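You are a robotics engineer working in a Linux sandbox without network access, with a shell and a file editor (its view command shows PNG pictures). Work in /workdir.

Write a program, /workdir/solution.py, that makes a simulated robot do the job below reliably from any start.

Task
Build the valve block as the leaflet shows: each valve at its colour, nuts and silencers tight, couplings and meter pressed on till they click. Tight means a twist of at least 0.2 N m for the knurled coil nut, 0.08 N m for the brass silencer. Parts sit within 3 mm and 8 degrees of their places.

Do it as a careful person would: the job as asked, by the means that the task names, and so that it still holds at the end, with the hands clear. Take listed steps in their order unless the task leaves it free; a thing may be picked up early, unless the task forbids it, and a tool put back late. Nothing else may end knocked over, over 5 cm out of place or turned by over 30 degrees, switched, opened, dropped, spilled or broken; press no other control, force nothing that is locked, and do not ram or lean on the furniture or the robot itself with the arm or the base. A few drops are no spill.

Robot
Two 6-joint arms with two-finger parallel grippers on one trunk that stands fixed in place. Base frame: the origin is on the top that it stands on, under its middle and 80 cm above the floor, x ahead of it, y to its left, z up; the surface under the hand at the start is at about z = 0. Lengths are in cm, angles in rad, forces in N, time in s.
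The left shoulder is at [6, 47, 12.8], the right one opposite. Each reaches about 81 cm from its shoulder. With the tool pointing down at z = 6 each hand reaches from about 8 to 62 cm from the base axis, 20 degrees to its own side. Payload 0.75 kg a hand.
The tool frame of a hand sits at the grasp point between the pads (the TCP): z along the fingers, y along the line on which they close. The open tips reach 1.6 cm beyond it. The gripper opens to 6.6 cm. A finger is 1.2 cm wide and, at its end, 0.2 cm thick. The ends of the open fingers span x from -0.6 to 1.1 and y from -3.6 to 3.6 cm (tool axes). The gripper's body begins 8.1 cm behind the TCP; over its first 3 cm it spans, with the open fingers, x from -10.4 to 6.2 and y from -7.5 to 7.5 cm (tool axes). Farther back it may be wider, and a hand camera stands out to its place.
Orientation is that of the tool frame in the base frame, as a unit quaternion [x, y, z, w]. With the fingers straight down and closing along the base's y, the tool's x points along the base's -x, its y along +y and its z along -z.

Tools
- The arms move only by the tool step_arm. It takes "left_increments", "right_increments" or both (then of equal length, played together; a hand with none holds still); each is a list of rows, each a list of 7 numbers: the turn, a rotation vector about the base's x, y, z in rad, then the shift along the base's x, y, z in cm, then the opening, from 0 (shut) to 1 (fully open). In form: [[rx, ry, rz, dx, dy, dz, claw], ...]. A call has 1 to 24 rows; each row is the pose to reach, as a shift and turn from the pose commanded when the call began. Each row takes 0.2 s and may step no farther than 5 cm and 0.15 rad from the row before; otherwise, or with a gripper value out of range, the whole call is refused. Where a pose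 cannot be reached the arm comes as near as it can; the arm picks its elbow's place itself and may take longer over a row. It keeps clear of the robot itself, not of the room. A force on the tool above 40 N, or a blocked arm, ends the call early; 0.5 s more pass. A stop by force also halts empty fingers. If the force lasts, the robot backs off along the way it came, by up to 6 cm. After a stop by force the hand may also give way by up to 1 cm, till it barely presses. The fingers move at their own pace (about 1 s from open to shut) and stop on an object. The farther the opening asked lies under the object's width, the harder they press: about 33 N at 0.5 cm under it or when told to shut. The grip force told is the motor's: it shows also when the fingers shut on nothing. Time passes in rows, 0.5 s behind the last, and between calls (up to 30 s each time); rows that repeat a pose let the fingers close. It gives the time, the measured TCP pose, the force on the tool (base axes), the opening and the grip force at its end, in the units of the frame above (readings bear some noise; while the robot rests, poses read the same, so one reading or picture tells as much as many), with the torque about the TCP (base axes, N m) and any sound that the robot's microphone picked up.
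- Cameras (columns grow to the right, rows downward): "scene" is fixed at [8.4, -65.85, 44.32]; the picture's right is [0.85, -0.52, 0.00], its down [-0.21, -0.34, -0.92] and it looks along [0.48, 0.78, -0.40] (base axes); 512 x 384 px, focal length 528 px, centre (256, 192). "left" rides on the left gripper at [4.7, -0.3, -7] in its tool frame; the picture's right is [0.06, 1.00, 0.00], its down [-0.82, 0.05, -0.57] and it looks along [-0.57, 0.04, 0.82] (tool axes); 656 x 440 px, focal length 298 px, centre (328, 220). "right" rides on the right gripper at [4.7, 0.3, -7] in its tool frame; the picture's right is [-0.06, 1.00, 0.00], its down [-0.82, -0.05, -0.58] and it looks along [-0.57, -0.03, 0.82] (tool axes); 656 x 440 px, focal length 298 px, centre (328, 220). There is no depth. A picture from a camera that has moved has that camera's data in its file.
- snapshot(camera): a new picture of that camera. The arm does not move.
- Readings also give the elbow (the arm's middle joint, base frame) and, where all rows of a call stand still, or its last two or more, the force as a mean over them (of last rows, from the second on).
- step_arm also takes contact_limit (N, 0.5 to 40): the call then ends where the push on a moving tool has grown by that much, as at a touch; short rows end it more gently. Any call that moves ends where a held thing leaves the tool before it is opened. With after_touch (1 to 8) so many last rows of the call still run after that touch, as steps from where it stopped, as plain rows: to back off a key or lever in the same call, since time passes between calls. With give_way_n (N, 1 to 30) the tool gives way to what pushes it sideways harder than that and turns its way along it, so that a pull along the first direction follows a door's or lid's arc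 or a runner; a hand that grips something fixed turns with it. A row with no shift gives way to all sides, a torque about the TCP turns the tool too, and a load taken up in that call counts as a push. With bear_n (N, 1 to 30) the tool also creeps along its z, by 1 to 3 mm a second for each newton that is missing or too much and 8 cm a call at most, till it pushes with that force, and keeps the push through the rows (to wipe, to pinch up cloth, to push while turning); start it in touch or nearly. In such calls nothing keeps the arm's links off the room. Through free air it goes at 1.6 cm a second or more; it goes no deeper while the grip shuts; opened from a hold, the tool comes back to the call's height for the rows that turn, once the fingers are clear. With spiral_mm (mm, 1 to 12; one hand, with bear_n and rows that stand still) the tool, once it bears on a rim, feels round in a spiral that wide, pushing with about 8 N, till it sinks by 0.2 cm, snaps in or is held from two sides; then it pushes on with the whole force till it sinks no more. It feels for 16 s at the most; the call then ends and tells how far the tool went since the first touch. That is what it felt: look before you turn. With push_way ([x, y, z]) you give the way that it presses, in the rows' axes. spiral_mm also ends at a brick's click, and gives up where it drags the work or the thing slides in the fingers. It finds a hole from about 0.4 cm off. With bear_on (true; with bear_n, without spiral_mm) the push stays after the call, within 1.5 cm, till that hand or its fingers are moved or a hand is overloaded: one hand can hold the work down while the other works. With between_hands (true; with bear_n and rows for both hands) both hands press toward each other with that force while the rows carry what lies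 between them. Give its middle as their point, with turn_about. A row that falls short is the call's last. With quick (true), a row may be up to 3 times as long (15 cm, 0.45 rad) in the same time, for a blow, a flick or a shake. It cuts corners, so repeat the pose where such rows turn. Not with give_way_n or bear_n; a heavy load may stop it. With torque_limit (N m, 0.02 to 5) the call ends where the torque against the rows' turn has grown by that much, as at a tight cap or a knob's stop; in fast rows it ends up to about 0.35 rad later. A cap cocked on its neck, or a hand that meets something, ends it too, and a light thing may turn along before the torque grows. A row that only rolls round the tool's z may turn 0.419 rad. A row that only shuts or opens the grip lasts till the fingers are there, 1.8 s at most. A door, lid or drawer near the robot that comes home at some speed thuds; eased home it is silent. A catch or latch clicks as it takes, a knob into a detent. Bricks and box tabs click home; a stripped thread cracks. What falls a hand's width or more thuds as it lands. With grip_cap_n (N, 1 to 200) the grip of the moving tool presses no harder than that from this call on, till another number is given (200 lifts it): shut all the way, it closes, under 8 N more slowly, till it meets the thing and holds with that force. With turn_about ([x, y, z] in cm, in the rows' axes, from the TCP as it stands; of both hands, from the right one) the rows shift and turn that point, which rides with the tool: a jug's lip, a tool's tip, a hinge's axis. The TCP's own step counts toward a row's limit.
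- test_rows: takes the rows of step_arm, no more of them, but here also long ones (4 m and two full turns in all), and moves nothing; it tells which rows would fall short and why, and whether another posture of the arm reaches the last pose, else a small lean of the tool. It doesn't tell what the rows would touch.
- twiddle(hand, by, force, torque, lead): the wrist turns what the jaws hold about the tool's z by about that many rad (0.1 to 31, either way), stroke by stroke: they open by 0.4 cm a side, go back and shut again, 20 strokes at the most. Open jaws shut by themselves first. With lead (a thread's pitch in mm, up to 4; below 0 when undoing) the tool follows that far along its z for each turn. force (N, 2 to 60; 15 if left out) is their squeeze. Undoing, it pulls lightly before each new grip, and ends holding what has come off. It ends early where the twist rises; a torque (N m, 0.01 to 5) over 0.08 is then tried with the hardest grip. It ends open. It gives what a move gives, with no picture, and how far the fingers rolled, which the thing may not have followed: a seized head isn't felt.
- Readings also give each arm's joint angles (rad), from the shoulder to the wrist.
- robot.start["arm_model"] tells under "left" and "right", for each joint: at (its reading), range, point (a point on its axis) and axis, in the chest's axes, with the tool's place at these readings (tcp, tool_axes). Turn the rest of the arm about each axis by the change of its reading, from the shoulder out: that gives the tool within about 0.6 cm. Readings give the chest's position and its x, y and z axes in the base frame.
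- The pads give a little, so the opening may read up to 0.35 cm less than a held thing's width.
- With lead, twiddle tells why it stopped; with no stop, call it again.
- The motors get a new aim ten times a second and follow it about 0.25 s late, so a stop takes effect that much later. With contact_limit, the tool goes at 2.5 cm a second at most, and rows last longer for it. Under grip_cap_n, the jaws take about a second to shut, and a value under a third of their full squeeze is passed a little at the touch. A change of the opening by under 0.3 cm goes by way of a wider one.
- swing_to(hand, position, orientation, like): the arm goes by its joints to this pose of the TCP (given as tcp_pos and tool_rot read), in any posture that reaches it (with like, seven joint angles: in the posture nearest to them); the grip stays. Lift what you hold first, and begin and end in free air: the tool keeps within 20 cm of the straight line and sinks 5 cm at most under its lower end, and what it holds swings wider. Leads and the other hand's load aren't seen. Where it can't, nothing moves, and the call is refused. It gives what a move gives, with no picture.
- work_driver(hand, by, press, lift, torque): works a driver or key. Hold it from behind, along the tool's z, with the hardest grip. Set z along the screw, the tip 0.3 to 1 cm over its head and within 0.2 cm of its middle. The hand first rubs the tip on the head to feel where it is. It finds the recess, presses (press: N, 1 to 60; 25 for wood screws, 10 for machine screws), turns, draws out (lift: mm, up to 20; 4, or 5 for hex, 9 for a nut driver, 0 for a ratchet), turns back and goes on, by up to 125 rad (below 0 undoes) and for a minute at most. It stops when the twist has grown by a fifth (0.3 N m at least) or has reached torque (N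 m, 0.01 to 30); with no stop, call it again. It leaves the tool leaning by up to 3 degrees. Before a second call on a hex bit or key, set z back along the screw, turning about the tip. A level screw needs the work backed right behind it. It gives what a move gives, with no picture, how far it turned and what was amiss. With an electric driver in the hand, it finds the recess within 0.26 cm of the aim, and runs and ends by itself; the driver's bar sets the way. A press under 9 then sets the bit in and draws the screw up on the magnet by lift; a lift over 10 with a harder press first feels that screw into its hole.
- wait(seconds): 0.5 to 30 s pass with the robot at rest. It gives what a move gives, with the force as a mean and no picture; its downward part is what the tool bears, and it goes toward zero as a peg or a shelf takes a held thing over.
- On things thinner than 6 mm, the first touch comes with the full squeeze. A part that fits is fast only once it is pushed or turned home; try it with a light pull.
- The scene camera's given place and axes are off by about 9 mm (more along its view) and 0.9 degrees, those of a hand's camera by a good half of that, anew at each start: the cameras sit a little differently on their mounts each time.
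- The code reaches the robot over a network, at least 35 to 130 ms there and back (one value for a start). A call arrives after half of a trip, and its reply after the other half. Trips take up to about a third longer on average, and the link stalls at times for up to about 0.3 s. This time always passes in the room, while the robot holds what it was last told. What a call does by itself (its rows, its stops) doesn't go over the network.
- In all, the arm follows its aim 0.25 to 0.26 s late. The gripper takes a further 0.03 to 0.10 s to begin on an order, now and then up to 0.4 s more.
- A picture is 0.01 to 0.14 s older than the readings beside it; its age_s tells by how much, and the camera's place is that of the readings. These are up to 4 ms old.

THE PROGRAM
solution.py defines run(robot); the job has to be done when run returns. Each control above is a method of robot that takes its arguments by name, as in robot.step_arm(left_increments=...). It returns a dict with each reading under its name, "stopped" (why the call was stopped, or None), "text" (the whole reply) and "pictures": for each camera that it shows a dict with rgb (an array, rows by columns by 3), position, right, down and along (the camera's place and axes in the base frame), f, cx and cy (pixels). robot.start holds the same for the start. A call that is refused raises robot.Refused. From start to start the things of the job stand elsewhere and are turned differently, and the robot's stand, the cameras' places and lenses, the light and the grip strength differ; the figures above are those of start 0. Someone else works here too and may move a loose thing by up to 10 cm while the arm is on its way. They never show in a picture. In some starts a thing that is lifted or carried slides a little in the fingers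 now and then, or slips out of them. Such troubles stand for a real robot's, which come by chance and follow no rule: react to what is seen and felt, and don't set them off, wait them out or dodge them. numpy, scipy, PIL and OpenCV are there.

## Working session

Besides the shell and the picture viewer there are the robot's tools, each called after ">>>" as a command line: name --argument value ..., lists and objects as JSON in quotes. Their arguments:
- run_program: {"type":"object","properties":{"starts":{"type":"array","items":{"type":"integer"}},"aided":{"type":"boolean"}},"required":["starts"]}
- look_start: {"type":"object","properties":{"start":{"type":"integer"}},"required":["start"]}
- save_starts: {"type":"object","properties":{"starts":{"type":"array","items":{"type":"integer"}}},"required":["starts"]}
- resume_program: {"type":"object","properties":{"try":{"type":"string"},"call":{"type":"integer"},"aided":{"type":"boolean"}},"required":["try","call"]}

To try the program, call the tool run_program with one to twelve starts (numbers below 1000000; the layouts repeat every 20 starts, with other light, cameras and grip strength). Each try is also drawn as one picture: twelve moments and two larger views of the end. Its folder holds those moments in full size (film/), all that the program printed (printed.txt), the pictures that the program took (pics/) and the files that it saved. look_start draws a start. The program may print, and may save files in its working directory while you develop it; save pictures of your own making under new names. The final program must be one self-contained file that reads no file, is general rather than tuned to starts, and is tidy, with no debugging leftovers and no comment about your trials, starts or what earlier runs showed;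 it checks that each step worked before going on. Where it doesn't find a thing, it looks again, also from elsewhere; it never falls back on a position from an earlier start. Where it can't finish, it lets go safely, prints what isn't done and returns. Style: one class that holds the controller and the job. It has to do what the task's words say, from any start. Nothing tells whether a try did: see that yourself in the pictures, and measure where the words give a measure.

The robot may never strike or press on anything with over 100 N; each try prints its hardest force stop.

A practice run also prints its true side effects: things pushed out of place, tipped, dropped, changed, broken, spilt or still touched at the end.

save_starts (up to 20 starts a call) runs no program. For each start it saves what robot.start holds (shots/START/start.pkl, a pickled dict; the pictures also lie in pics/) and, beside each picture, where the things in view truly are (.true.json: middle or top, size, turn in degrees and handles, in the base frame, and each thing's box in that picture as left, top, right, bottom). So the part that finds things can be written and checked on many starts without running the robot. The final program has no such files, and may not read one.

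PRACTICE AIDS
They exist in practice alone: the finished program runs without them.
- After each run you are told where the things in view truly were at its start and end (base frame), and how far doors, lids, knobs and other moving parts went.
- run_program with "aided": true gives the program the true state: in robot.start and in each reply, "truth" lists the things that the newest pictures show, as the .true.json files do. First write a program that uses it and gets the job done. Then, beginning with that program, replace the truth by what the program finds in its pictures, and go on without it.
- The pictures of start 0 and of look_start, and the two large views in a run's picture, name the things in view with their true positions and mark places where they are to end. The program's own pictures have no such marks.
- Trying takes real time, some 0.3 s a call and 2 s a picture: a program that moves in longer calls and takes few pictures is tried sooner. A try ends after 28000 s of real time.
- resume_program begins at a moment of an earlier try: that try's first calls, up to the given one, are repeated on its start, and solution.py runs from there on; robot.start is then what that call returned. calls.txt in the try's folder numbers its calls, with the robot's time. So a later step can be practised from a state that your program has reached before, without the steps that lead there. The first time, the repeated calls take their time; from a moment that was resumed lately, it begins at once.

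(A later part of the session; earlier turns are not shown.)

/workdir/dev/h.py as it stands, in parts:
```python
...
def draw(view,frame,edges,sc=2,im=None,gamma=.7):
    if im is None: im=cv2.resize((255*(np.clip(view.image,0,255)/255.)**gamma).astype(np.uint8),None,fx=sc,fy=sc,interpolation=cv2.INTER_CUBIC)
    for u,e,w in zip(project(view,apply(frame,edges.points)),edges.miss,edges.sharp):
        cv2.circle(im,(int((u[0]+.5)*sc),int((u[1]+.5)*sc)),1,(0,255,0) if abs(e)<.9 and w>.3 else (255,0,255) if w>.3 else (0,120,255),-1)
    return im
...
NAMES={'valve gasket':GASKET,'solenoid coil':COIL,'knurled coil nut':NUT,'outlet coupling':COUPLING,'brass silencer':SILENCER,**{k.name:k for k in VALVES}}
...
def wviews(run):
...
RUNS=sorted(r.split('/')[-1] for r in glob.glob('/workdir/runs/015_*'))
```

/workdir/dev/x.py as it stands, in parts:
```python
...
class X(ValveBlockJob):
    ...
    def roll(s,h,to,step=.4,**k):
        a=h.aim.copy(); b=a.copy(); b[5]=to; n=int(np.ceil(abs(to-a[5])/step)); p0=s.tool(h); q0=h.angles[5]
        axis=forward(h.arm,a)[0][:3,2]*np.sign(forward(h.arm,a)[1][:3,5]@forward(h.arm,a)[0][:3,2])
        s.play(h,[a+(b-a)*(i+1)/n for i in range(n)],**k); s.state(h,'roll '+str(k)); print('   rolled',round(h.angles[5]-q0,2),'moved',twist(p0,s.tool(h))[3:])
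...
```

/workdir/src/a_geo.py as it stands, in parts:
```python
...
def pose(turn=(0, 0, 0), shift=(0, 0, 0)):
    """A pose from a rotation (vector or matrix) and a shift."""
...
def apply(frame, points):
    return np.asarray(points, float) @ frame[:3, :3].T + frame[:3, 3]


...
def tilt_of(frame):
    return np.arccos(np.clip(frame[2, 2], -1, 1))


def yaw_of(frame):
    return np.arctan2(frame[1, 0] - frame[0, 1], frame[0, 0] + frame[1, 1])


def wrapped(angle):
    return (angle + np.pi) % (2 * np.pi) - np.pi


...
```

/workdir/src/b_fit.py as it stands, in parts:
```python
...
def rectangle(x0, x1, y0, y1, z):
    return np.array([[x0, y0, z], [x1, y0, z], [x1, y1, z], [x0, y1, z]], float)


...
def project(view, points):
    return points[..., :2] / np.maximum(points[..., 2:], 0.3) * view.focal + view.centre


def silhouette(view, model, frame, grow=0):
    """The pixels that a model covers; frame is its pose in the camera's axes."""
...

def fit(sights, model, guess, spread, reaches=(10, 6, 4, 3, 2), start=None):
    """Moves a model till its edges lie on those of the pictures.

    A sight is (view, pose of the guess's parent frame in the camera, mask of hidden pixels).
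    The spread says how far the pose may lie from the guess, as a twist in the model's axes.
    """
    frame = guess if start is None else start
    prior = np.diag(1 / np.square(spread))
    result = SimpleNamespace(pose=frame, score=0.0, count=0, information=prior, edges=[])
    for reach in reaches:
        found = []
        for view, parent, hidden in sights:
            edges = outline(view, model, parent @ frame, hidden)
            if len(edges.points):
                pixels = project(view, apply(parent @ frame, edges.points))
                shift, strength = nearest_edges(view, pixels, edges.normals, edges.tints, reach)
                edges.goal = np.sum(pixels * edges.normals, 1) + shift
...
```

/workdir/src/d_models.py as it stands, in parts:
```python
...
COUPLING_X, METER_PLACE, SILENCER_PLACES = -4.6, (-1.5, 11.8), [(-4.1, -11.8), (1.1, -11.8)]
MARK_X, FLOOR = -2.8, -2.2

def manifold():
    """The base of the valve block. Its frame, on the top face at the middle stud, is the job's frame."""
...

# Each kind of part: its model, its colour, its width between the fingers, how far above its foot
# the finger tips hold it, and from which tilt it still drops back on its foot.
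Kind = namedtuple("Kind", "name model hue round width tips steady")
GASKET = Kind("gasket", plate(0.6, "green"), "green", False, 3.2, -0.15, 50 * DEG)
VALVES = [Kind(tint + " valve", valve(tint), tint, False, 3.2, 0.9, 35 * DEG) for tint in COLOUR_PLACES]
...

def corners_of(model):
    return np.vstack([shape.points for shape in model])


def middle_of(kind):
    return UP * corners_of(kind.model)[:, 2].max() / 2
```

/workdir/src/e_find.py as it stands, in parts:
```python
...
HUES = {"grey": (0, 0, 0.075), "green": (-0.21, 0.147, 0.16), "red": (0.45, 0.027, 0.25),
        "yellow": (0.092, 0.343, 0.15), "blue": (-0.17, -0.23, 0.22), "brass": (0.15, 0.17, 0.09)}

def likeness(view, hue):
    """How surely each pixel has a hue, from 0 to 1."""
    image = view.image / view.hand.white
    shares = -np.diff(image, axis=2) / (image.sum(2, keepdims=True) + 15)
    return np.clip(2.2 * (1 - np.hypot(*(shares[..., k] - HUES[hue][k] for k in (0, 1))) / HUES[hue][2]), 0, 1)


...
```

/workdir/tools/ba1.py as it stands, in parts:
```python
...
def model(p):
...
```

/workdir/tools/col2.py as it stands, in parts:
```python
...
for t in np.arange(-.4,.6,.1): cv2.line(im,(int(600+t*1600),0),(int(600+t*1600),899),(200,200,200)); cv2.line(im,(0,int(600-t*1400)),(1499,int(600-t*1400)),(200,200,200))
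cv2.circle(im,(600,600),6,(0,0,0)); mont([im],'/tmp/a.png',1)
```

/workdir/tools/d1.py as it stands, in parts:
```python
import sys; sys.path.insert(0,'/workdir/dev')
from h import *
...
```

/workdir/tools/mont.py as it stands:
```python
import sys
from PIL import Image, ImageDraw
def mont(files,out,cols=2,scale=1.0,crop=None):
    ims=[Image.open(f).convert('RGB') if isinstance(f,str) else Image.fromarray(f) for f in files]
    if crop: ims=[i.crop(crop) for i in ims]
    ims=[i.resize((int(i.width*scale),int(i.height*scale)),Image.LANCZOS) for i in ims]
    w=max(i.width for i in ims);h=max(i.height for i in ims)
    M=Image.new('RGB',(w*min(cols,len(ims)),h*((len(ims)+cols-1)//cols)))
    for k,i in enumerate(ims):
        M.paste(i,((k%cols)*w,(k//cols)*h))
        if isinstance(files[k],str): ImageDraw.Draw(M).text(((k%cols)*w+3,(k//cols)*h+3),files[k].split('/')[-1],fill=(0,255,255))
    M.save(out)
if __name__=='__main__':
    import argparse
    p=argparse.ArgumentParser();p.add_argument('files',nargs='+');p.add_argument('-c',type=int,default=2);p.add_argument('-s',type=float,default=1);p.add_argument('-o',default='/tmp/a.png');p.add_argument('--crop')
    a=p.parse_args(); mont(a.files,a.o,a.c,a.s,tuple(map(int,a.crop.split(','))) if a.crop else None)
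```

```bash
cd /workdir; python - <<'E'
p='src/e_find.py'; s=open(p).read()
i=s.index('def likeness')
s=s[:i]+'''def likeness(view, hue, pixels):
    """How surely these pixels have a hue, from 0 to 1."""
    colours = cv2.remap(view.image, pixels.astype(np.float32), None, cv2.INTER_LINEAR) / view.hand.white
    shares = -np.diff(colours, axis=2) / (colours.sum(2, keepdims=True) + 15)
    return np.clip(2.2 * (1 - np.hypot(*(shares[..., k] - HUES[hue][k] for k in (0, 1))) / HUES[hue][2]), 0, 1)


def painted(kind):
    """The shapes of a kind that have its hue."""
    return [shape for shape in kind.model if shape.tint == kind.hue] or kind.model


def spots(views, kind, scene, middle, size):
    """The places on the bench where the views show a patch of a kind's hue and size, best first."""
    cell, sums, corners = 0.2, 0, corners_of(painted(kind))
    level = FLOOR - 0.3 + (corners[:, 2].max() + corners[:, 2].mean()) / 2
    x, y = np.meshgrid(*(np.arange(-side / 2, side / 2, cell) for side in size), indexing="ij")
    grid = np.dstack([x + middle[0], y + middle[1], np.full(x.shape, level)]).astype(np.float32)
    for view in views:
        known = [shape for shape in scene if kind.hue in ("grey", shape.tint)]
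        clear = ~(view.hidden | silhouette(view, known, inv(view.camera), 4))
        seen = cv2.transform(grid, inv(view.camera)[:3])
        pixels = project(view, seen).astype(np.float32)
        weight = cv2.remap(clear.astype(np.float32), pixels, None, cv2.INTER_NEAREST) / np.sum(seen ** 2, 2) ** 3
        sums = sums + np.array([likeness(view, kind.hue, pixels) * weight, weight])
    share = sums[0] / np.maximum(sums[1], 1e-20)
    radius = norm(corners[:, :2], axis=1).max() / cell
    response = cv2.GaussianBlur(share, (0, 0), 0.6 * radius) - cv2.GaussianBlur(share, (0, 0), 1.5 * radius)
    peaks = (response == cv2.dilate(response, np.ones((2 * int(radius) + 1,) * 2))) & (response > 0.22)
    return grid[peaks][np.argsort(-response[peaks])].astype(float)


def attitudes(kind):
    """The turns in which a kind may lie: first the likely ones, then the rest."""
    def turned(count, *tilts):
        return [at(yaw=yaw) @ pose(np.array(tilt) * DEG) for tilt in tilts for yaw in np.arange(count) * 2 * np.pi / count]

    if not kind.round:
        return turned(12, (0, 0, 0)), turned(10, (90, 0, 0), (-90, 0, 0), (0, 90, 0), (0, -90, 0))
    standing = [at(yaw=yaw * DEG) for yaw in ((0, 20, 40) if kind is SILENCER else (0,))]
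    return standing, turned(5, (0, 22, 0)) + turned(8, (0, 50, 0), (0, 90, 0)) + turned(1, (0, 180, 0))


def merit_of(view, kind, found):
    """Rates a fit by its edges, and by the hue being inside its outline and not round it."""
    frame = inv(view.camera) @ found.pose
    hull = cv2.convexHull(project(view, apply(frame, corners_of(painted(kind)))).astype(np.float32))[:, 0]
    rim = np.vstack([hull + share * (np.roll(hull, 1, 0) - hull) for share in (0, 0.33, 0.67)])
    weights = np.tile(norm(np.roll(hull, 1, 0) - hull, axis=1), 3) + 1e-6
    middle = np.average(rim, 0, weights)
    pixels = middle + np.array([0.55, 0.7, 0.85, 1.25, 1.4])[:, None, None] * (rim - middle)
    weights = weights * cv2.remap((~view.hidden).astype(np.float32), pixels.astype(np.float32), None, cv2.INTER_NEAREST)
    shares = np.sum(likeness(view, kind.hue, pixels) * weights, 1) / (weights.sum(1) + 1e-6)
    found.inside, found.outside = shares[:3].mean(), shares[3:].mean()
    return found.score * (0.3 + 0.7 * max(found.inside - 0.5 * found.outside, 0))


def identify(view, kind, spot, turns):
    """The best fit of a kind at a spot, starting from each of these turns."""
    sight = [(view, inv(view.camera), view.hidden)]
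    eye, corners = view.camera[:3, 3], corners_of(painted(kind))
    middle = UP * (corners[:, 2].max() + corners[:, 2].min()) / 2
    reach = view.focal / norm(spot - eye) * 0.45
    fits = []
    for turn in turns:
        height = FLOOR - 0.3 + apply(turn, middle)[2] - apply(turn, corners_of(kind.model))[:, 2].min()
        guess = at(*(eye + (spot - eye) * (height - eye[2]) / (spot[2] - eye[2]))) @ turn @ at(*-middle)
        fits.append(fit(sight, kind.model, guess, [0.04, 0.04, 0.3, 0.3, 0.3, 0.3], (round(reach) + 2, round(reach / 2) + 1)))
    fits = sorted(fits, key=lambda found: -merit_of(view, kind, found))[:4]
    fits = [fit(sight, kind.model, found.pose, [0.1, 0.1, 0.3, 0.3, 0.3, 0.3], (4, 3, 2, 2)) for found in fits]
    for found in fits:
        found.merit = merit_of(view, kind, found)
    return max(fits, key=lambda found: found.merit)
'''
open(p,'w').write(s)
E
cat > tools/d2.py <<'E'
import sys; sys.path.insert(0,'/workdir/dev')
from h import *
scene=manifold(); ims=[]
for r in RUNS:
    D,V=wviews(r)
    for i,v in enumerate(V[20:],20):
        t=v.target; k=NAMES[t['name']]; c=apply(D['base'],t['centre'])
        if not eval(sys.argv[1]): continue
        t0=time.time(); P=spots([v],k,scene,c,(10,10))
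        if not len(P): print(r,i,'no spot'); continue
        p=P[norm(P-c,axis=1).argmin()]; A=attitudes(k); f0=identify(v,k,p,A[0]); f1=identify(v,k,p,A[1]); f=max(f0,f1,key=lambda f:f.merit)
        m=apply(f.pose,middle_of(k))
        print(f"{r[-3:]}:{i} {k.name:12s} true tilt {t['tilt']:2d} | {f0.merit:.2f} t{tilt_of(f0.pose)/DEG:.0f} | {f1.merit:.2f} t{tilt_of(f1.pose)/DEG:.0f} | s{f.score:.2f} in{f.inside:.2f} out{f.outside:.2f} d",m-c,'' if k.round else f"yaw {wrapped(yaw_of(f.pose)-(t['yaw']+90)*DEG)/DEG:.0f}",f'{time.time()-t0:.2f}s')
        im=draw(v,inv(v.camera)@f.pose,f.edges[0],2); u=(project(v,apply(inv(v.camera),c))*2).astype(int); R=100
        im=cv2.copyMakeBorder(im,R,R,R,R,cv2.BORDER_CONSTANT)[u[1]:u[1]+2*R,u[0]:u[0]+2*R].copy(); cv2.putText(im,f"{r[-3:]}:{i} t{t['tilt']} {tilt_of(f.pose)/DEG:.0f}",(3,12),0,.45,(0,255,255)); ims.append(im)
mont(ims,'/tmp/a.png',8)
E
python tools/d2.py "t['tilt']>3 or 'nut' in t['name']"
```

```text
122:23 yellow valve true tilt 18 | 0.64 t11 | 0.68 t104 | s0.68 in1.00 out0.00 d [-0.55 -0.02 -0.04] yaw -16 0.49s
122:24 yellow valve true tilt 18 | 0.70 t10 | 0.81 t93 | s0.81 in1.00 out0.00 d [-0.88  0.82  2.04] yaw 100 0.59s
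122:25 coil         true tilt 90 | 0.38 t4 | 0.77 t89 | s0.91 in0.77 out0.00 d [-0.43 -0.07 -0.36]  0.30s
122:26 coil         true tilt 90 | 0.32 t9 | 0.80 t91 | s0.92 in0.81 out0.00 d [-0.51 -0.06 -0.23]  0.25s
122:27 nut          true tilt  0 | 0.76 t1 | 0.74 t7 | s0.77 in0.98 out0.00 d [-0.57 -0.07 -0.19]  0.23s
123:24 nut          true tilt  0 | 0.81 t3 | 0.80 t4 | s0.87 in0.90 out0.00 d [-0.23  0.43 -0.24]  0.32s
123:26 nut          true tilt 53 | 0.32 t11 | 0.59 t53 | s0.84 in0.58 out0.00 d [-0.03  0.36 -0.11]  0.32s
123:27 nut          true tilt 53 | 0.20 t5 | 0.53 t53 | s0.82 in0.50 out0.00 d [-0.04  0.33 -0.01]  0.28s
124:22 yellow valve true tilt 20 | 0.92 t19 | 0.57 t94 | s0.95 in0.97 out0.00 d [ 0.35 -0.69 -0.05] yaw -1 0.58s
124:23 yellow valve true tilt 20 | 0.95 t18 | 0.72 t84 | s0.95 in1.00 out0.00 d [ 0.37 -0.63 -0.1 ] yaw -1 0.54s
124:25 nut          true tilt  0 | 0.71 t1 | 0.69 t10 | s0.71 in1.00 out0.00 d [-0.43 -0.78 -0.17]  0.25s
126:22 yellow valve true tilt 14 | 0.92 t12 | 0.70 t84 | s0.92 in1.00 out0.00 d [ 0.16  0.38 -0.28] yaw -1 0.49s
126:23 yellow valve true tilt 14 | 0.94 t14 | 0.68 t95 | s0.94 in1.00 out0.00 d [ 0.18  0.36 -0.26] yaw -1 0.48s
126:25 nut          true tilt  0 | 0.77 t1 | 0.76 t4 | s0.82 in0.92 out0.00 d [ 0.41  0.38 -0.32]  0.25s
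126:27 nut          true tilt 12 | 0.83 t10 | 0.81 t11 | s0.85 in0.96 out0.00 d [ 0.53  0.36 -0.35]  0.25s
126:28 nut          true tilt 12 | 0.77 t8 | 0.78 t11 | s0.80 in0.96 out0.00 d [ 0.49  0.39 -0.3 ]  0.25s
128:23 yellow valve true tilt 18 | 0.88 t18 | 0.69 t100 | s0.89 in0.98 out0.00 d [-0.12 -0.09 -0.07] yaw -0 0.53s
128:24 yellow valve true tilt 18 | 0.89 t16 | 0.72 t88 | s0.91 in0.98 out0.00 d [-0.08 -0.07 -0.04] yaw -0 0.50s
128:25 nut          true tilt  0 | 0.63 t3 | 0.62 t2 | s0.82 in0.67 out0.00 d [-0.54 -0.14  0.01]  0.25s
128:27 nut          true tilt 13 | 0.76 t10 | 0.75 t11 | s0.78 in0.96 out0.00 d [-0.47 -0.13 -0.25]  0.25s
128:28 nut          true tilt 13 | 0.70 t6 | 0.68 t17 | s0.72 in0.96 out0.00 d [-0.46 -0.14 -0.27]  0.25s
130:24 nut          true tilt 90 | 0.30 t1 | 0.52 t84 | s0.62 in0.76 out0.00 d [ 0.02 -0.12  0.3 ]  0.24s
130:25 nut          true tilt 90 | 0.31 t5 | 0.52 t88 | s0.60 in0.79 out0.00 d [ 0.02 -0.36  0.45]  0.23s
130:27 nut          true tilt 90 | 0.28 t3 | 0.47 t85 | s0.61 in0.69 out0.00 d [ 0.22 -0.07  0.56]  0.24s
130:28 nut          true tilt 90 | 0.29 t2 | 0.55 t84 | s0.64 in0.80 out0.00 d [ 0.08 -0.33  0.39]  0.23s
130:29 nut          true tilt  0 | 0.78 t2 | 0.72 t13 | s0.82 in0.92 out0.00 d [-0.03 -0.15  0.02]  0.25s
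131:24 coil         true tilt 22 | 0.84 t20 | 0.85 t160 | s0.86 in0.98 out0.00 d [ 0.01 -0.41 -0.06]  0.24s
131:25 coil         true tilt 22 | 0.79 t20 | 0.79 t160 | s0.83 in0.93 out0.00 d [ 0.04 -0.44  0.01]  0.25s
131:26 nut          true tilt  0 | 0.78 t1 | 0.76 t14 | s0.82 in0.93 out0.00 d [-0.12 -0.41 -0.07]  0.25s
132:24 nut          true tilt  0 | 0.84 t2 | 0.83 t5 | s0.84 in0.99 out0.00 d [0.45 0.32 0.02]  0.29s
132:26 nut          true tilt 50 | 0.32 t10 | 0.56 t50 | s0.84 in0.53 out0.00 d [0.49 0.32 0.28]  0.27s
132:27 nut          true tilt 50 | 0.20 t2 | 0.54 t50 | s0.84 in0.49 out0.00 d [0.6  0.3  0.13]  0.21s
133:24 coil         true tilt 18 | 0.82 t17 | 0.82 t163 | s0.86 in0.94 out0.02 d [ 0.45  0.35 -0.13]  0.19s
133:25 coil         true tilt 18 | 0.33 t7 | 0.70 t18 | s0.72 in0.99 out0.06 d [ 0.45  0.36 -0.07]  0.19s
133:26 nut          true tilt  0 | 0.83 t1 | 0.83 t8 | s0.84 in0.98 out0.00 d [ 1.02  0.24 -0.71]  0.19s
133:28 nut          true tilt 90 | 0.34 t6 | 0.52 t38 | s0.63 in0.76 out0.00 d [ 0.8   0.25 -0.28]  0.20s
133:29 nut          true tilt 90 | 0.25 t4 | 0.44 t90 | s0.63 in0.59 out0.04 d [0.97 0.01 0.58]  0.26s
135:24 coil         true tilt 24 | 0.83 t23 | 0.83 t157 | s0.86 in0.95 out0.00 d [ 0.42 -0.04 -0.1 ]  0.27s
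135:25 coil         true tilt 24 | 0.82 t22 | 0.82 t158 | s0.83 in0.98 out0.00 d [ 0.47 -0.12 -0.15]  0.22s
135:26 nut          true tilt 52 | 0.21 t2 | 0.49 t52 | s0.56 in0.81 out0.00 d [-0.07 -0.12  0.43]  0.23s
135:27 nut          true tilt 52 | 0.23 t1 | 0.31 t89 | s0.43 in0.60 out0.01 d [ 0.01 -0.36  0.96]  0.23s
135:29 nut          true tilt  0 | 0.77 t4 | 0.69 t9 | s0.78 in0.99 out0.00 d [ 0.19 -0.29  0.1 ]  0.22s
136:24 nut          true tilt  0 | 0.54 t17 | 0.82 t3 | s0.89 in0.88 out0.00 d [0.3  0.47 0.04]  0.25s
139:23 coil         true tilt 21 | 0.84 t20 | 0.84 t160 | s0.86 in0.98 out0.00 d [ 0.17 -0.62 -0.25]  0.25s
139:24 coil         true tilt 21 | 0.81 t20 | 0.82 t160 | s0.87 in0.92 out0.00 d [ 0.14 -0.55 -0.23]  0.25s
139:26 nut          true tilt  0 | 0.77 t1 | 0.82 t18 | s0.82 in1.00 out0.00 d [ 0.23 -0.62 -0.67]  0.26s
```

View /tmp/a.png

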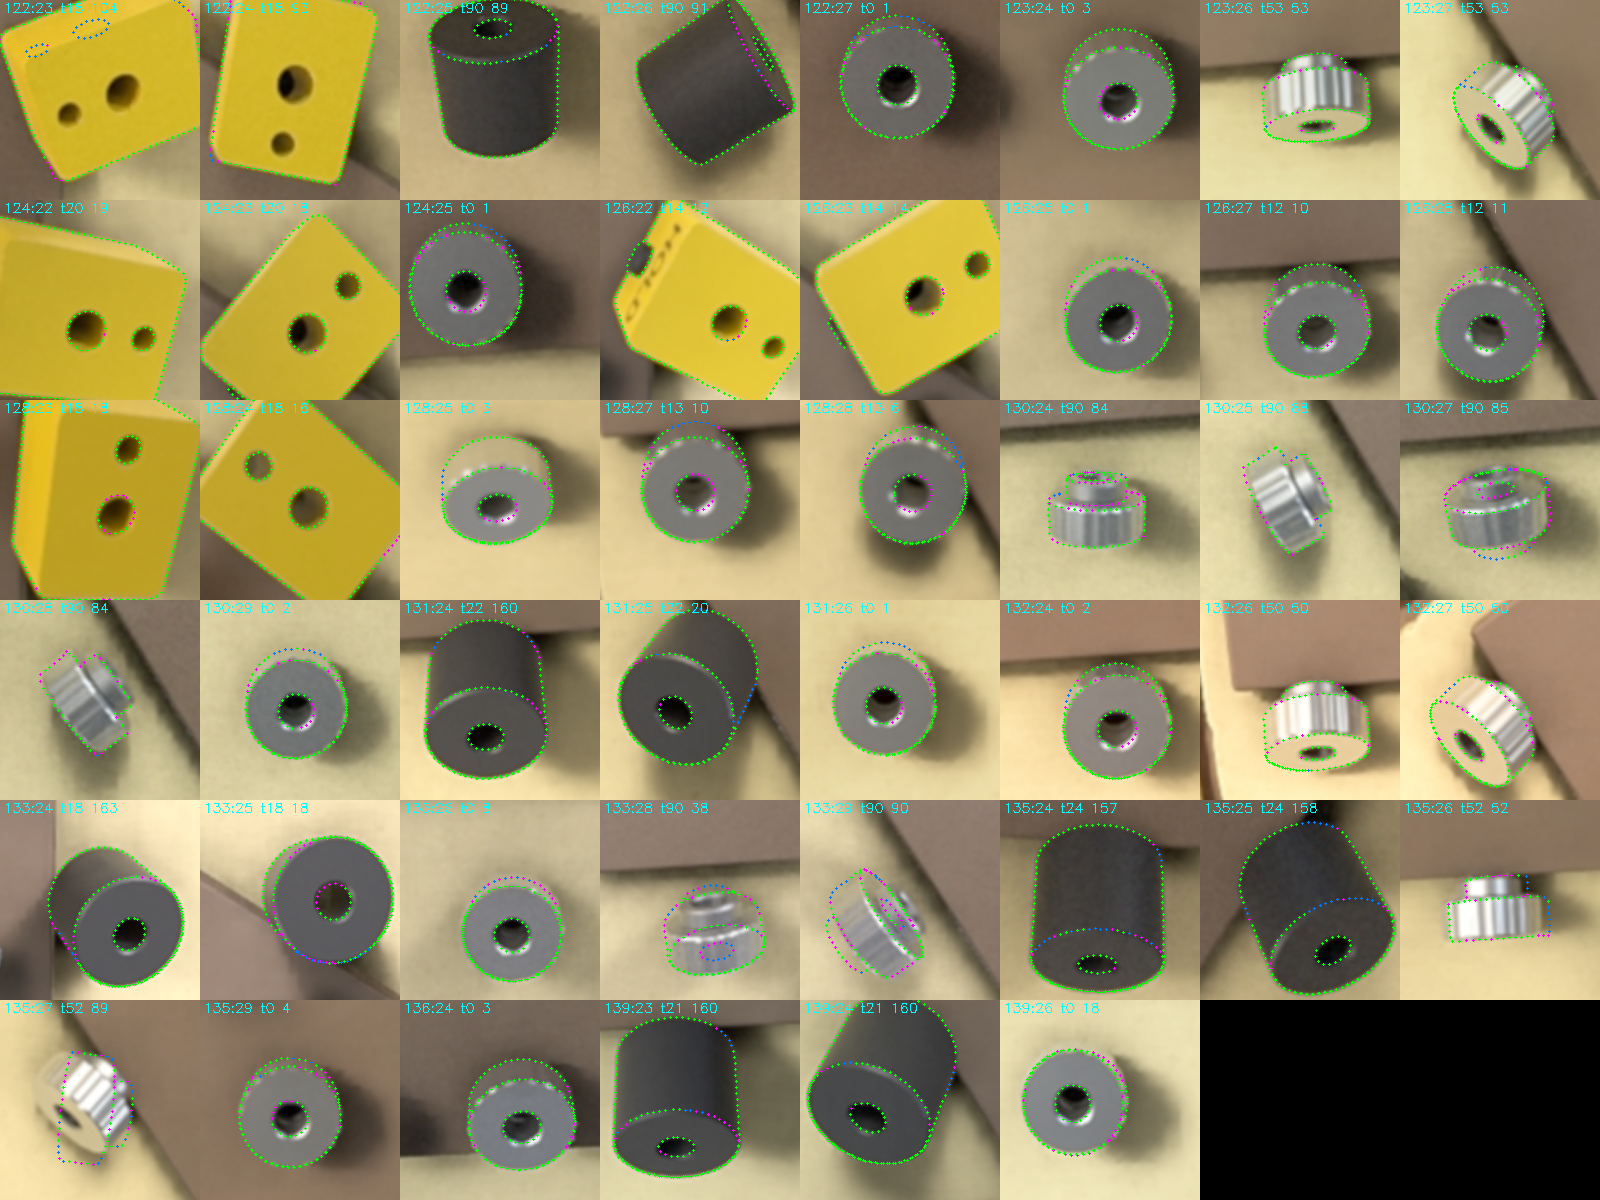

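```bash
cd /workdir; cat > tools/ortho.py <<'E'
import sys; sys.path.insert(0,'/workdir/dev')
from h import *
ims=[]
for r in RUNS[:6]:
    D,V=wviews(r); cell=.125
    x,y=np.meshgrid(np.arange(28,-22,-cell),np.arange(48,-48,-cell),indexing='ij'); grid=np.dstack([x,y,np.full(x.shape,-2.2)]).astype(np.float32); S=0;W=0
    for v in V[:20]:
        seen=cv2.transform(grid,inv(v.camera)[:3]); px=project(v,seen).astype(np.float32); w=cv2.remap((~v.hidden).astype(np.float32),px,None,cv2.INTER_NEAREST)/(np.sum(seen**2,2)/500)**6
        S=S+cv2.remap(v.image,px,None,cv2.INTER_LINEAR)/v.hand.white*w[...,None]; W=W+w
    im=(255*(S/(W[...,None]+1e-12)/255).clip(0,1)**.7).astype(np.uint8); P=lambda x,y:(int((48-y)/cell),int((28-x)/cell))
    cv2.rectangle(im,P(15.4,29.5),P(-12.4,-29.5),(0,255,255),1)
    for t in range(-40,41,10): cv2.putText(im,str(t),P(27,t),0,.35,(0,0,255)); cv2.line(im,P(26,t),P(24,t),(0,0,255))
    ims.append(im)
mont(ims,'/tmp/a.png',2)
E
python tools/ortho.py
```

```text
(no output)
```

View /tmp/a.png

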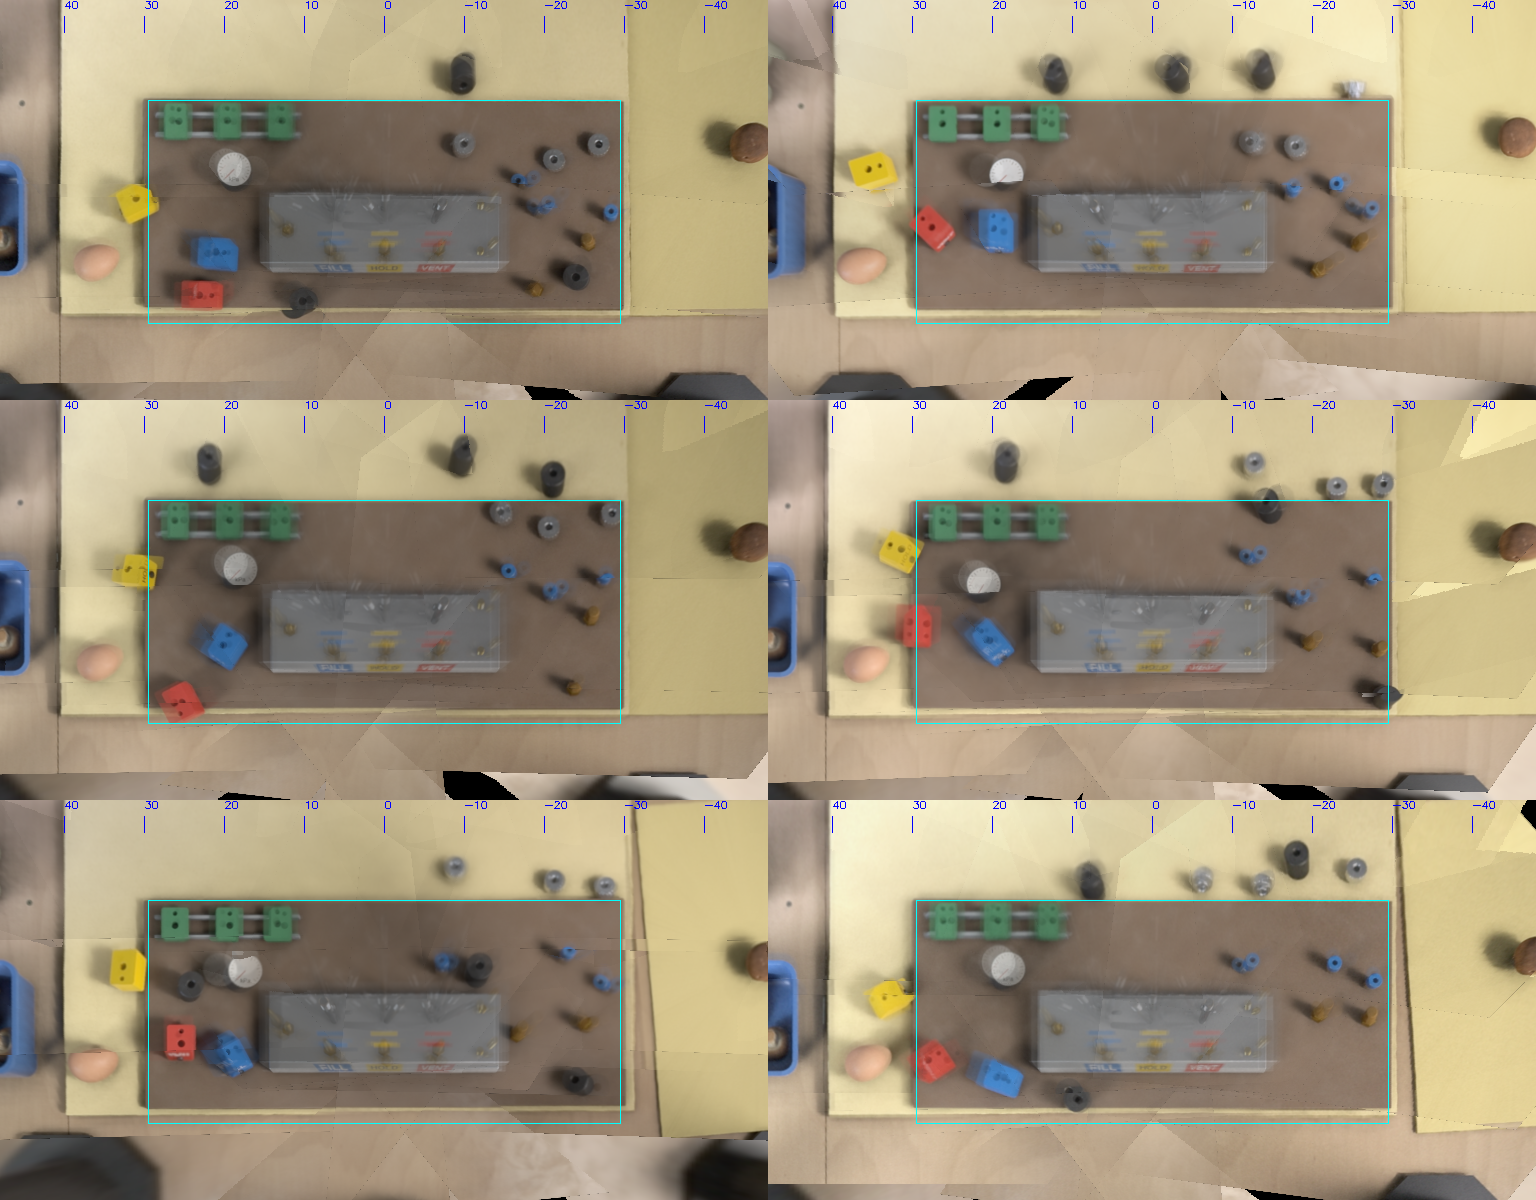

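```bash
cd /workdir; python - <<'E'
p='src/b_fit.py'; s=open(p).read()
s=s.replace('''def fit(sights, model, guess, spread, reaches=(10, 6, 4, 3, 2), start=None):''','''def fit(sights, model, guess, spread, reaches=(10, 6, 4, 3, 2), start=None, axes=np.eye(4)):''')
s=s.replace('''    The spread says how far the pose may lie from the guess, as a twist in the model's axes.
''','''    The spread says how far the pose may lie from the guess, as a twist in axes that ride with the model.
''')
s=s.replace('''    prior = np.diag(1 / np.square(spread))
''','''    scaled = np.kron(np.eye(2), axes[:3, :3].T)
    scaled[3:, :3] = axes[:3, :3].T @ np.cross(np.eye(3), axes[:3, 3]).T
    scaled /= np.array(spread)[:, None]
    prior = scaled.T @ scaled
''')
open(p,'w').write(s)
p='src/d_models.py'; s=open(p).read()
s=s.replace('''Kind = namedtuple("Kind", "name model hue round width tips steady")
''','''def kind_of(name, model, hue, width, tips, steady):
    corners = corners_of(model)
    return SimpleNamespace(name=name, model=model, hue=hue, width=width, tips=tips, steady=steady * DEG,
                           round=hue == "grey" or width < 2, corners=corners, middle=UP * corners[:, 2].max() / 2,
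                           painted=corners_of([shape for shape in model if shape.tint == hue] or model))


''')
s=s.replace('''

def corners_of(model):
    return np.vstack([shape.points for shape in model])


def middle_of(kind):
    return UP * corners_of(kind.model)[:, 2].max() / 2
''','')
s=s.replace('''# Each kind of part''','''def corners_of(model):
    return np.vstack([shape.points for shape in model])


# Each kind of part''')
import re
s=s.replace('Kind(','kind_of(').replace(' False,','').replace(' True,','')
s=re.sub(r'(\d+) \* DEG\)',r'\1)',s)
s=s.replace("MARK_X, FLOOR = -2.8, -2.2","MARK_X, FLOOR, BOARD, TABLE, RACK = -2.8, -2.2, -3.1, -4.5, -1.5\nMAT = (-10.5, 15.5, -30, 30)")
open(p,'w').write(s)
p='src/e_find.py'; s=open(p).read()
s=s.replace('''def painted(kind):
    """The shapes of a kind that have its hue."""
    return [shape for shape in kind.model if shape.tint == kind.hue] or kind.model


''','').replace('corners_of(painted(kind))','kind.painted')
i=s.index('def identify')
s=s[:i]+'''def foot_of(kind, frame):
    return apply(frame, kind.corners)[:, 2].min()


def fit_resting(view, kind, guess, level, reaches, turning=0.06):
    """Fits a part that rests on a level; the guess is first slid there along the line of sight."""
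    eye, middle = view.camera[:3, 3], apply(guess, kind.middle)
    guess = at(*(middle - eye) * (level - foot_of(kind, guess)) / (middle[2] - eye[2])) @ guess
    found = fit([(view, inv(view.camera), view.hidden)], kind.model, guess, [turning, turning, 0.2, 0.3, 0.3, 0.006],
                reaches, axes=pose(guess[:3, :3].T, kind.middle))
    found.level, found.merit = level, merit_of(view, kind, found)
    return found


def identify(view, kind, spot, levels, thorough=True):
    """The best fit of a kind at a spot. Other attitudes are tried where the upright one leaves doubt."""
    reach = round(view.focal / norm(spot - view.camera[:3, 3]) * 0.22) + 1
    patch = at(z=-(kind.painted[:, 2].max() + kind.painted[:, 2].min()) / 2)

    def best_of(starts, keep):
        fits = [fit_resting(view, kind, guess, level, (2 * reach, reach), 0.03) for guess, level in starts]
        fits = sorted(fits, key=lambda found: -found.merit)[:keep]
        return max((fit_resting(view, kind, found.pose, found.level, (reach, 3, 2)) for found in fits),
                   key=lambda found: found.merit)

    def polished(best):
        for _ in range(3):
            middle = at(*apply(best.pose, kind.middle))
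            nudges = [pose(step * 14 * DEG) for step in np.r_[np.eye(3), -np.eye(3)]]
            nudges += [at(0.3 * x, 0.3 * y) for x, y in ((1, 0), (-1, 0), (0, 1), (0, -1))]
            starts = [(middle @ nudge @ inv(middle) @ best.pose, best.level) for nudge in nudges]
            other = best_of(starts + [(best.pose, level) for level in levels], 2)
            if other.merit < best.merit + 0.02:
                break
            best = other
        return best

    likely, unlikely = ([(at(*spot) @ turn @ patch, level) for turn in turns for level in levels] for turns in attitudes(kind))
    best = best_of(likely, 3)
    if thorough and best.merit < 0.85:
        best = polished(best)
    if thorough and best.merit < 0.7:
        other = polished(best_of(unlikely, 6))
        if other.merit > best.merit + 0.04:
            best = other
    return best
'''
open(p,'w').write(s)
E
cat >> dev/h.py <<'E'
def levels_at(k,p):
    d=max(MAT[0]-p[0],p[0]-MAT[1],abs(p[1])-30)
    if k is GASKET: return [RACK]
    return [FLOOR] if d<-2.5 else [FLOOR,BOARD] if d<1 else [BOARD]
E
cat > tools/d2.py <<'E'
import sys; sys.path.insert(0,'/workdir/dev')
from h import *
scene=manifold(); ims=[]
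for r in RUNS:
    D,V=wviews(r)
    for i,v in enumerate(V[20:],20):
        t=v.target; k=NAMES[t['name']]; c=apply(D['base'],t['centre'])
        if not eval(sys.argv[1]): continue
        t0=time.time(); P=spots([v],k,scene,c,(10,10))
        if not len(P): print(r,i,'no spot'); continue
        p=P[norm(P-c,axis=1).argmin()]; f=identify(v,k,p,levels_at(k,p))
        m=apply(f.pose,k.middle)
        print(f"{r[-3:]}:{i} {k.name:12s} tilt {t['tilt']:2d} {tilt_of(f.pose)/DEG:3.0f} m{f.merit:.2f} s{f.score:.2f} in{f.inside:.2f} d",m-c,f"az {np.arctan2(f.pose[1,2],f.pose[0,2])/DEG:.0f}" if k.round else f"yaw {wrapped(yaw_of(f.pose)-(t['yaw']+90)*DEG)/DEG:.0f}",f'{time.time()-t0:.1f}s')
        im=draw(v,inv(v.camera)@f.pose,f.edges[0],2); u=(project(v,apply(inv(v.camera),c))*2).astype(int); R=100
        im=cv2.copyMakeBorder(im,R,R,R,R,cv2.BORDER_CONSTANT)[u[1]:u[1]+2*R,u[0]:u[0]+2*R].copy(); cv2.putText(im,f"{r[-3:]}:{i} t{t['tilt']} {tilt_of(f.pose)/DEG:.0f}",(3,12),0,.45,(0,255,255)); ims.append(im)
mont(ims,'/tmp/a.png',8)
E
python tools/d2.py "t['tilt']>3 or 'nut' in t['name']"
```

```text
122:23 yellow valve tilt 18  18 m0.93 s0.93 in1.00 d [-0.49  0.01 -0.25] yaw 1 0.3s
122:24 yellow valve tilt 18  18 m0.91 s0.91 in1.00 d [-0.5   0.01 -0.28] yaw 1 0.4s
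122:25 coil         tilt 90  35 m0.41 s0.51 in0.72 d [-0.66 -0.01  0.28] az 11 0.5s
122:26 coil         tilt 90  90 m0.79 s0.92 in0.80 d [-0.52 -0.11 -0.12] az -178 0.3s
122:27 nut          tilt  0   2 m0.75 s0.77 in0.97 d [-0.6  -0.07 -0.14] az -139 0.1s
123:24 nut          tilt  0   2 m0.77 s0.84 in0.89 d [-0.34  0.42 -0.08] az -114 0.1s
123:26 nut          tilt 53  52 m0.59 s0.83 in0.58 d [ 0.01  0.36 -0.23] az -0 0.7s
123:27 nut          tilt 53  53 m0.52 s0.80 in0.51 d [-0.   0.4 -0.2] az -1 0.5s
124:22 yellow valve tilt 20  20 m0.90 s0.92 in0.97 d [ 0.38 -0.69 -0.18] yaw -1 0.4s
124:23 yellow valve tilt 20  93 m0.78 s0.78 in1.00 d [ 0.04 -0.34  1.27] yaw -60 1.0s
124:25 nut          tilt  0   1 m0.71 s0.71 in1.00 d [-0.45 -0.78 -0.11] az 178 0.1s
126:22 yellow valve tilt 14  13 m0.91 s0.91 in1.00 d [ 0.19  0.39 -0.37] yaw -1 0.1s
126:23 yellow valve tilt 14  10 m0.88 s0.88 in1.00 d [ 0.24  0.39 -0.42] yaw -1 0.1s
126:25 nut          tilt  0   3 m0.73 s0.78 in0.90 d [ 0.3   0.35 -0.08] az 41 0.1s
126:27 nut          tilt 12  10 m0.81 s0.84 in0.95 d [ 0.48  0.35 -0.21] az -2 0.1s
126:28 nut          tilt 12   7 m0.75 s0.79 in0.94 d [ 0.51  0.32 -0.23] az 19 0.1s
128:23 yellow valve tilt 18  18 m0.87 s0.88 in0.98 d [-0.11 -0.09 -0.14] yaw -0 0.1s
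128:24 yellow valve tilt 18  19 m0.90 s0.91 in0.98 d [-0.1  -0.11  0.04] yaw -0 0.3s
128:25 nut          tilt  0   3 m0.62 s0.81 in0.66 d [-0.57 -0.13  0.04] az 26 0.6s
128:27 nut          tilt 13  11 m0.74 s0.76 in0.96 d [-0.52 -0.12 -0.1 ] az -5 0.1s
128:28 nut          tilt 13   5 m0.68 s0.71 in0.95 d [-0.46 -0.19 -0.15] az 23 0.5s
130:24 nut          tilt 90  91 m0.55 s0.68 in0.76 d [ 0.55 -0.16 -0.01] az 174 0.4s
130:25 nut          tilt 90  85 m0.56 s0.62 in0.87 d [ 0.17 -0.2  -0.01] az -8 0.4s
130:27 nut          tilt 90  88 m0.57 s0.71 in0.74 d [ 0.52 -0.13  0.  ] az -176 0.4s
130:28 nut          tilt 90  90 m0.60 s0.69 in0.82 d [ 0.05 -0.22 -0.  ] az 5 0.3s
130:29 nut          tilt  0   2 m0.77 s0.82 in0.92 d [-0.05 -0.15  0.07] az 32 0.1s
131:24 coil         tilt 22  20 m0.84 s0.85 in0.98 d [ 0.05 -0.43 -0.17] az 3 0.1s
131:25 coil         tilt 22  20 m0.79 s0.83 in0.93 d [ 0.04 -0.43 -0.01] az -2 0.2s
131:26 nut          tilt  0   2 m0.74 s0.79 in0.91 d [-0.21 -0.4   0.12] az 32 0.1s
132:24 nut          tilt  0   2 m0.84 s0.85 in0.99 d [ 0.47  0.32 -0.03] az 150 0.1s
132:26 nut          tilt 50  49 m0.54 s0.80 in0.53 d [ 0.62  0.33 -0.07] az -0 0.5s
132:27 nut          tilt 50  50 m0.53 s0.82 in0.49 d [ 0.64  0.34 -0.04] az -2 0.6s
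133:24 coil         tilt 18  17 m0.80 s0.84 in0.94 d [ 0.5   0.36 -0.27] az 92 0.1s
133:25 coil         tilt 18  19 m0.70 s0.72 in0.99 d [ 0.46  0.35 -0.13] az 91 0.4s
133:26 nut          tilt  0   1 m0.75 s0.80 in0.90 d [ 0.61  0.23 -0.02] az 71 0.1s
133:28 nut          tilt 90  47 m0.51 s0.58 in0.82 d [ 0.9   0.29 -0.27] az 8 0.3s
133:29 nut          tilt 90  50 m0.40 s0.47 in0.78 d [ 0.71  0.61 -0.24] az 7 0.4s
135:24 coil         tilt 24  24 m0.82 s0.85 in0.95 d [ 0.36 -0.04 -0.03] az -1 0.2s
135:25 coil         tilt 24  23 m0.77 s0.78 in0.98 d [ 0.38 -0.04 -0.01] az 1 0.2s
135:26 nut          tilt 52  51 m0.65 s0.70 in0.90 d [ 0.18 -0.29  0.09] az 2 0.4s
135:27 nut          tilt 52  85 m0.37 s0.56 in0.51 d [ 0.1  -0.47  0.27] az 16 0.5s
135:29 nut          tilt  0   3 m0.78 s0.78 in0.99 d [ 0.16 -0.3   0.14] az -159 0.1s
136:24 nut          tilt  0   2 m0.79 s0.88 in0.86 d [0.09 0.47 0.28] az -100 0.2s
139:23 coil         tilt 21  20 m0.84 s0.86 in0.98 d [ 0.16 -0.62 -0.27] az 1 0.1s
139:24 coil         tilt 21  20 m0.81 s0.86 in0.91 d [ 0.11 -0.57 -0.18] az -3 0.1s
139:26 nut          tilt  0   2 m0.72 s0.78 in0.90 d [-0.2  -0.65 -0.06] az 19 0.1s
```

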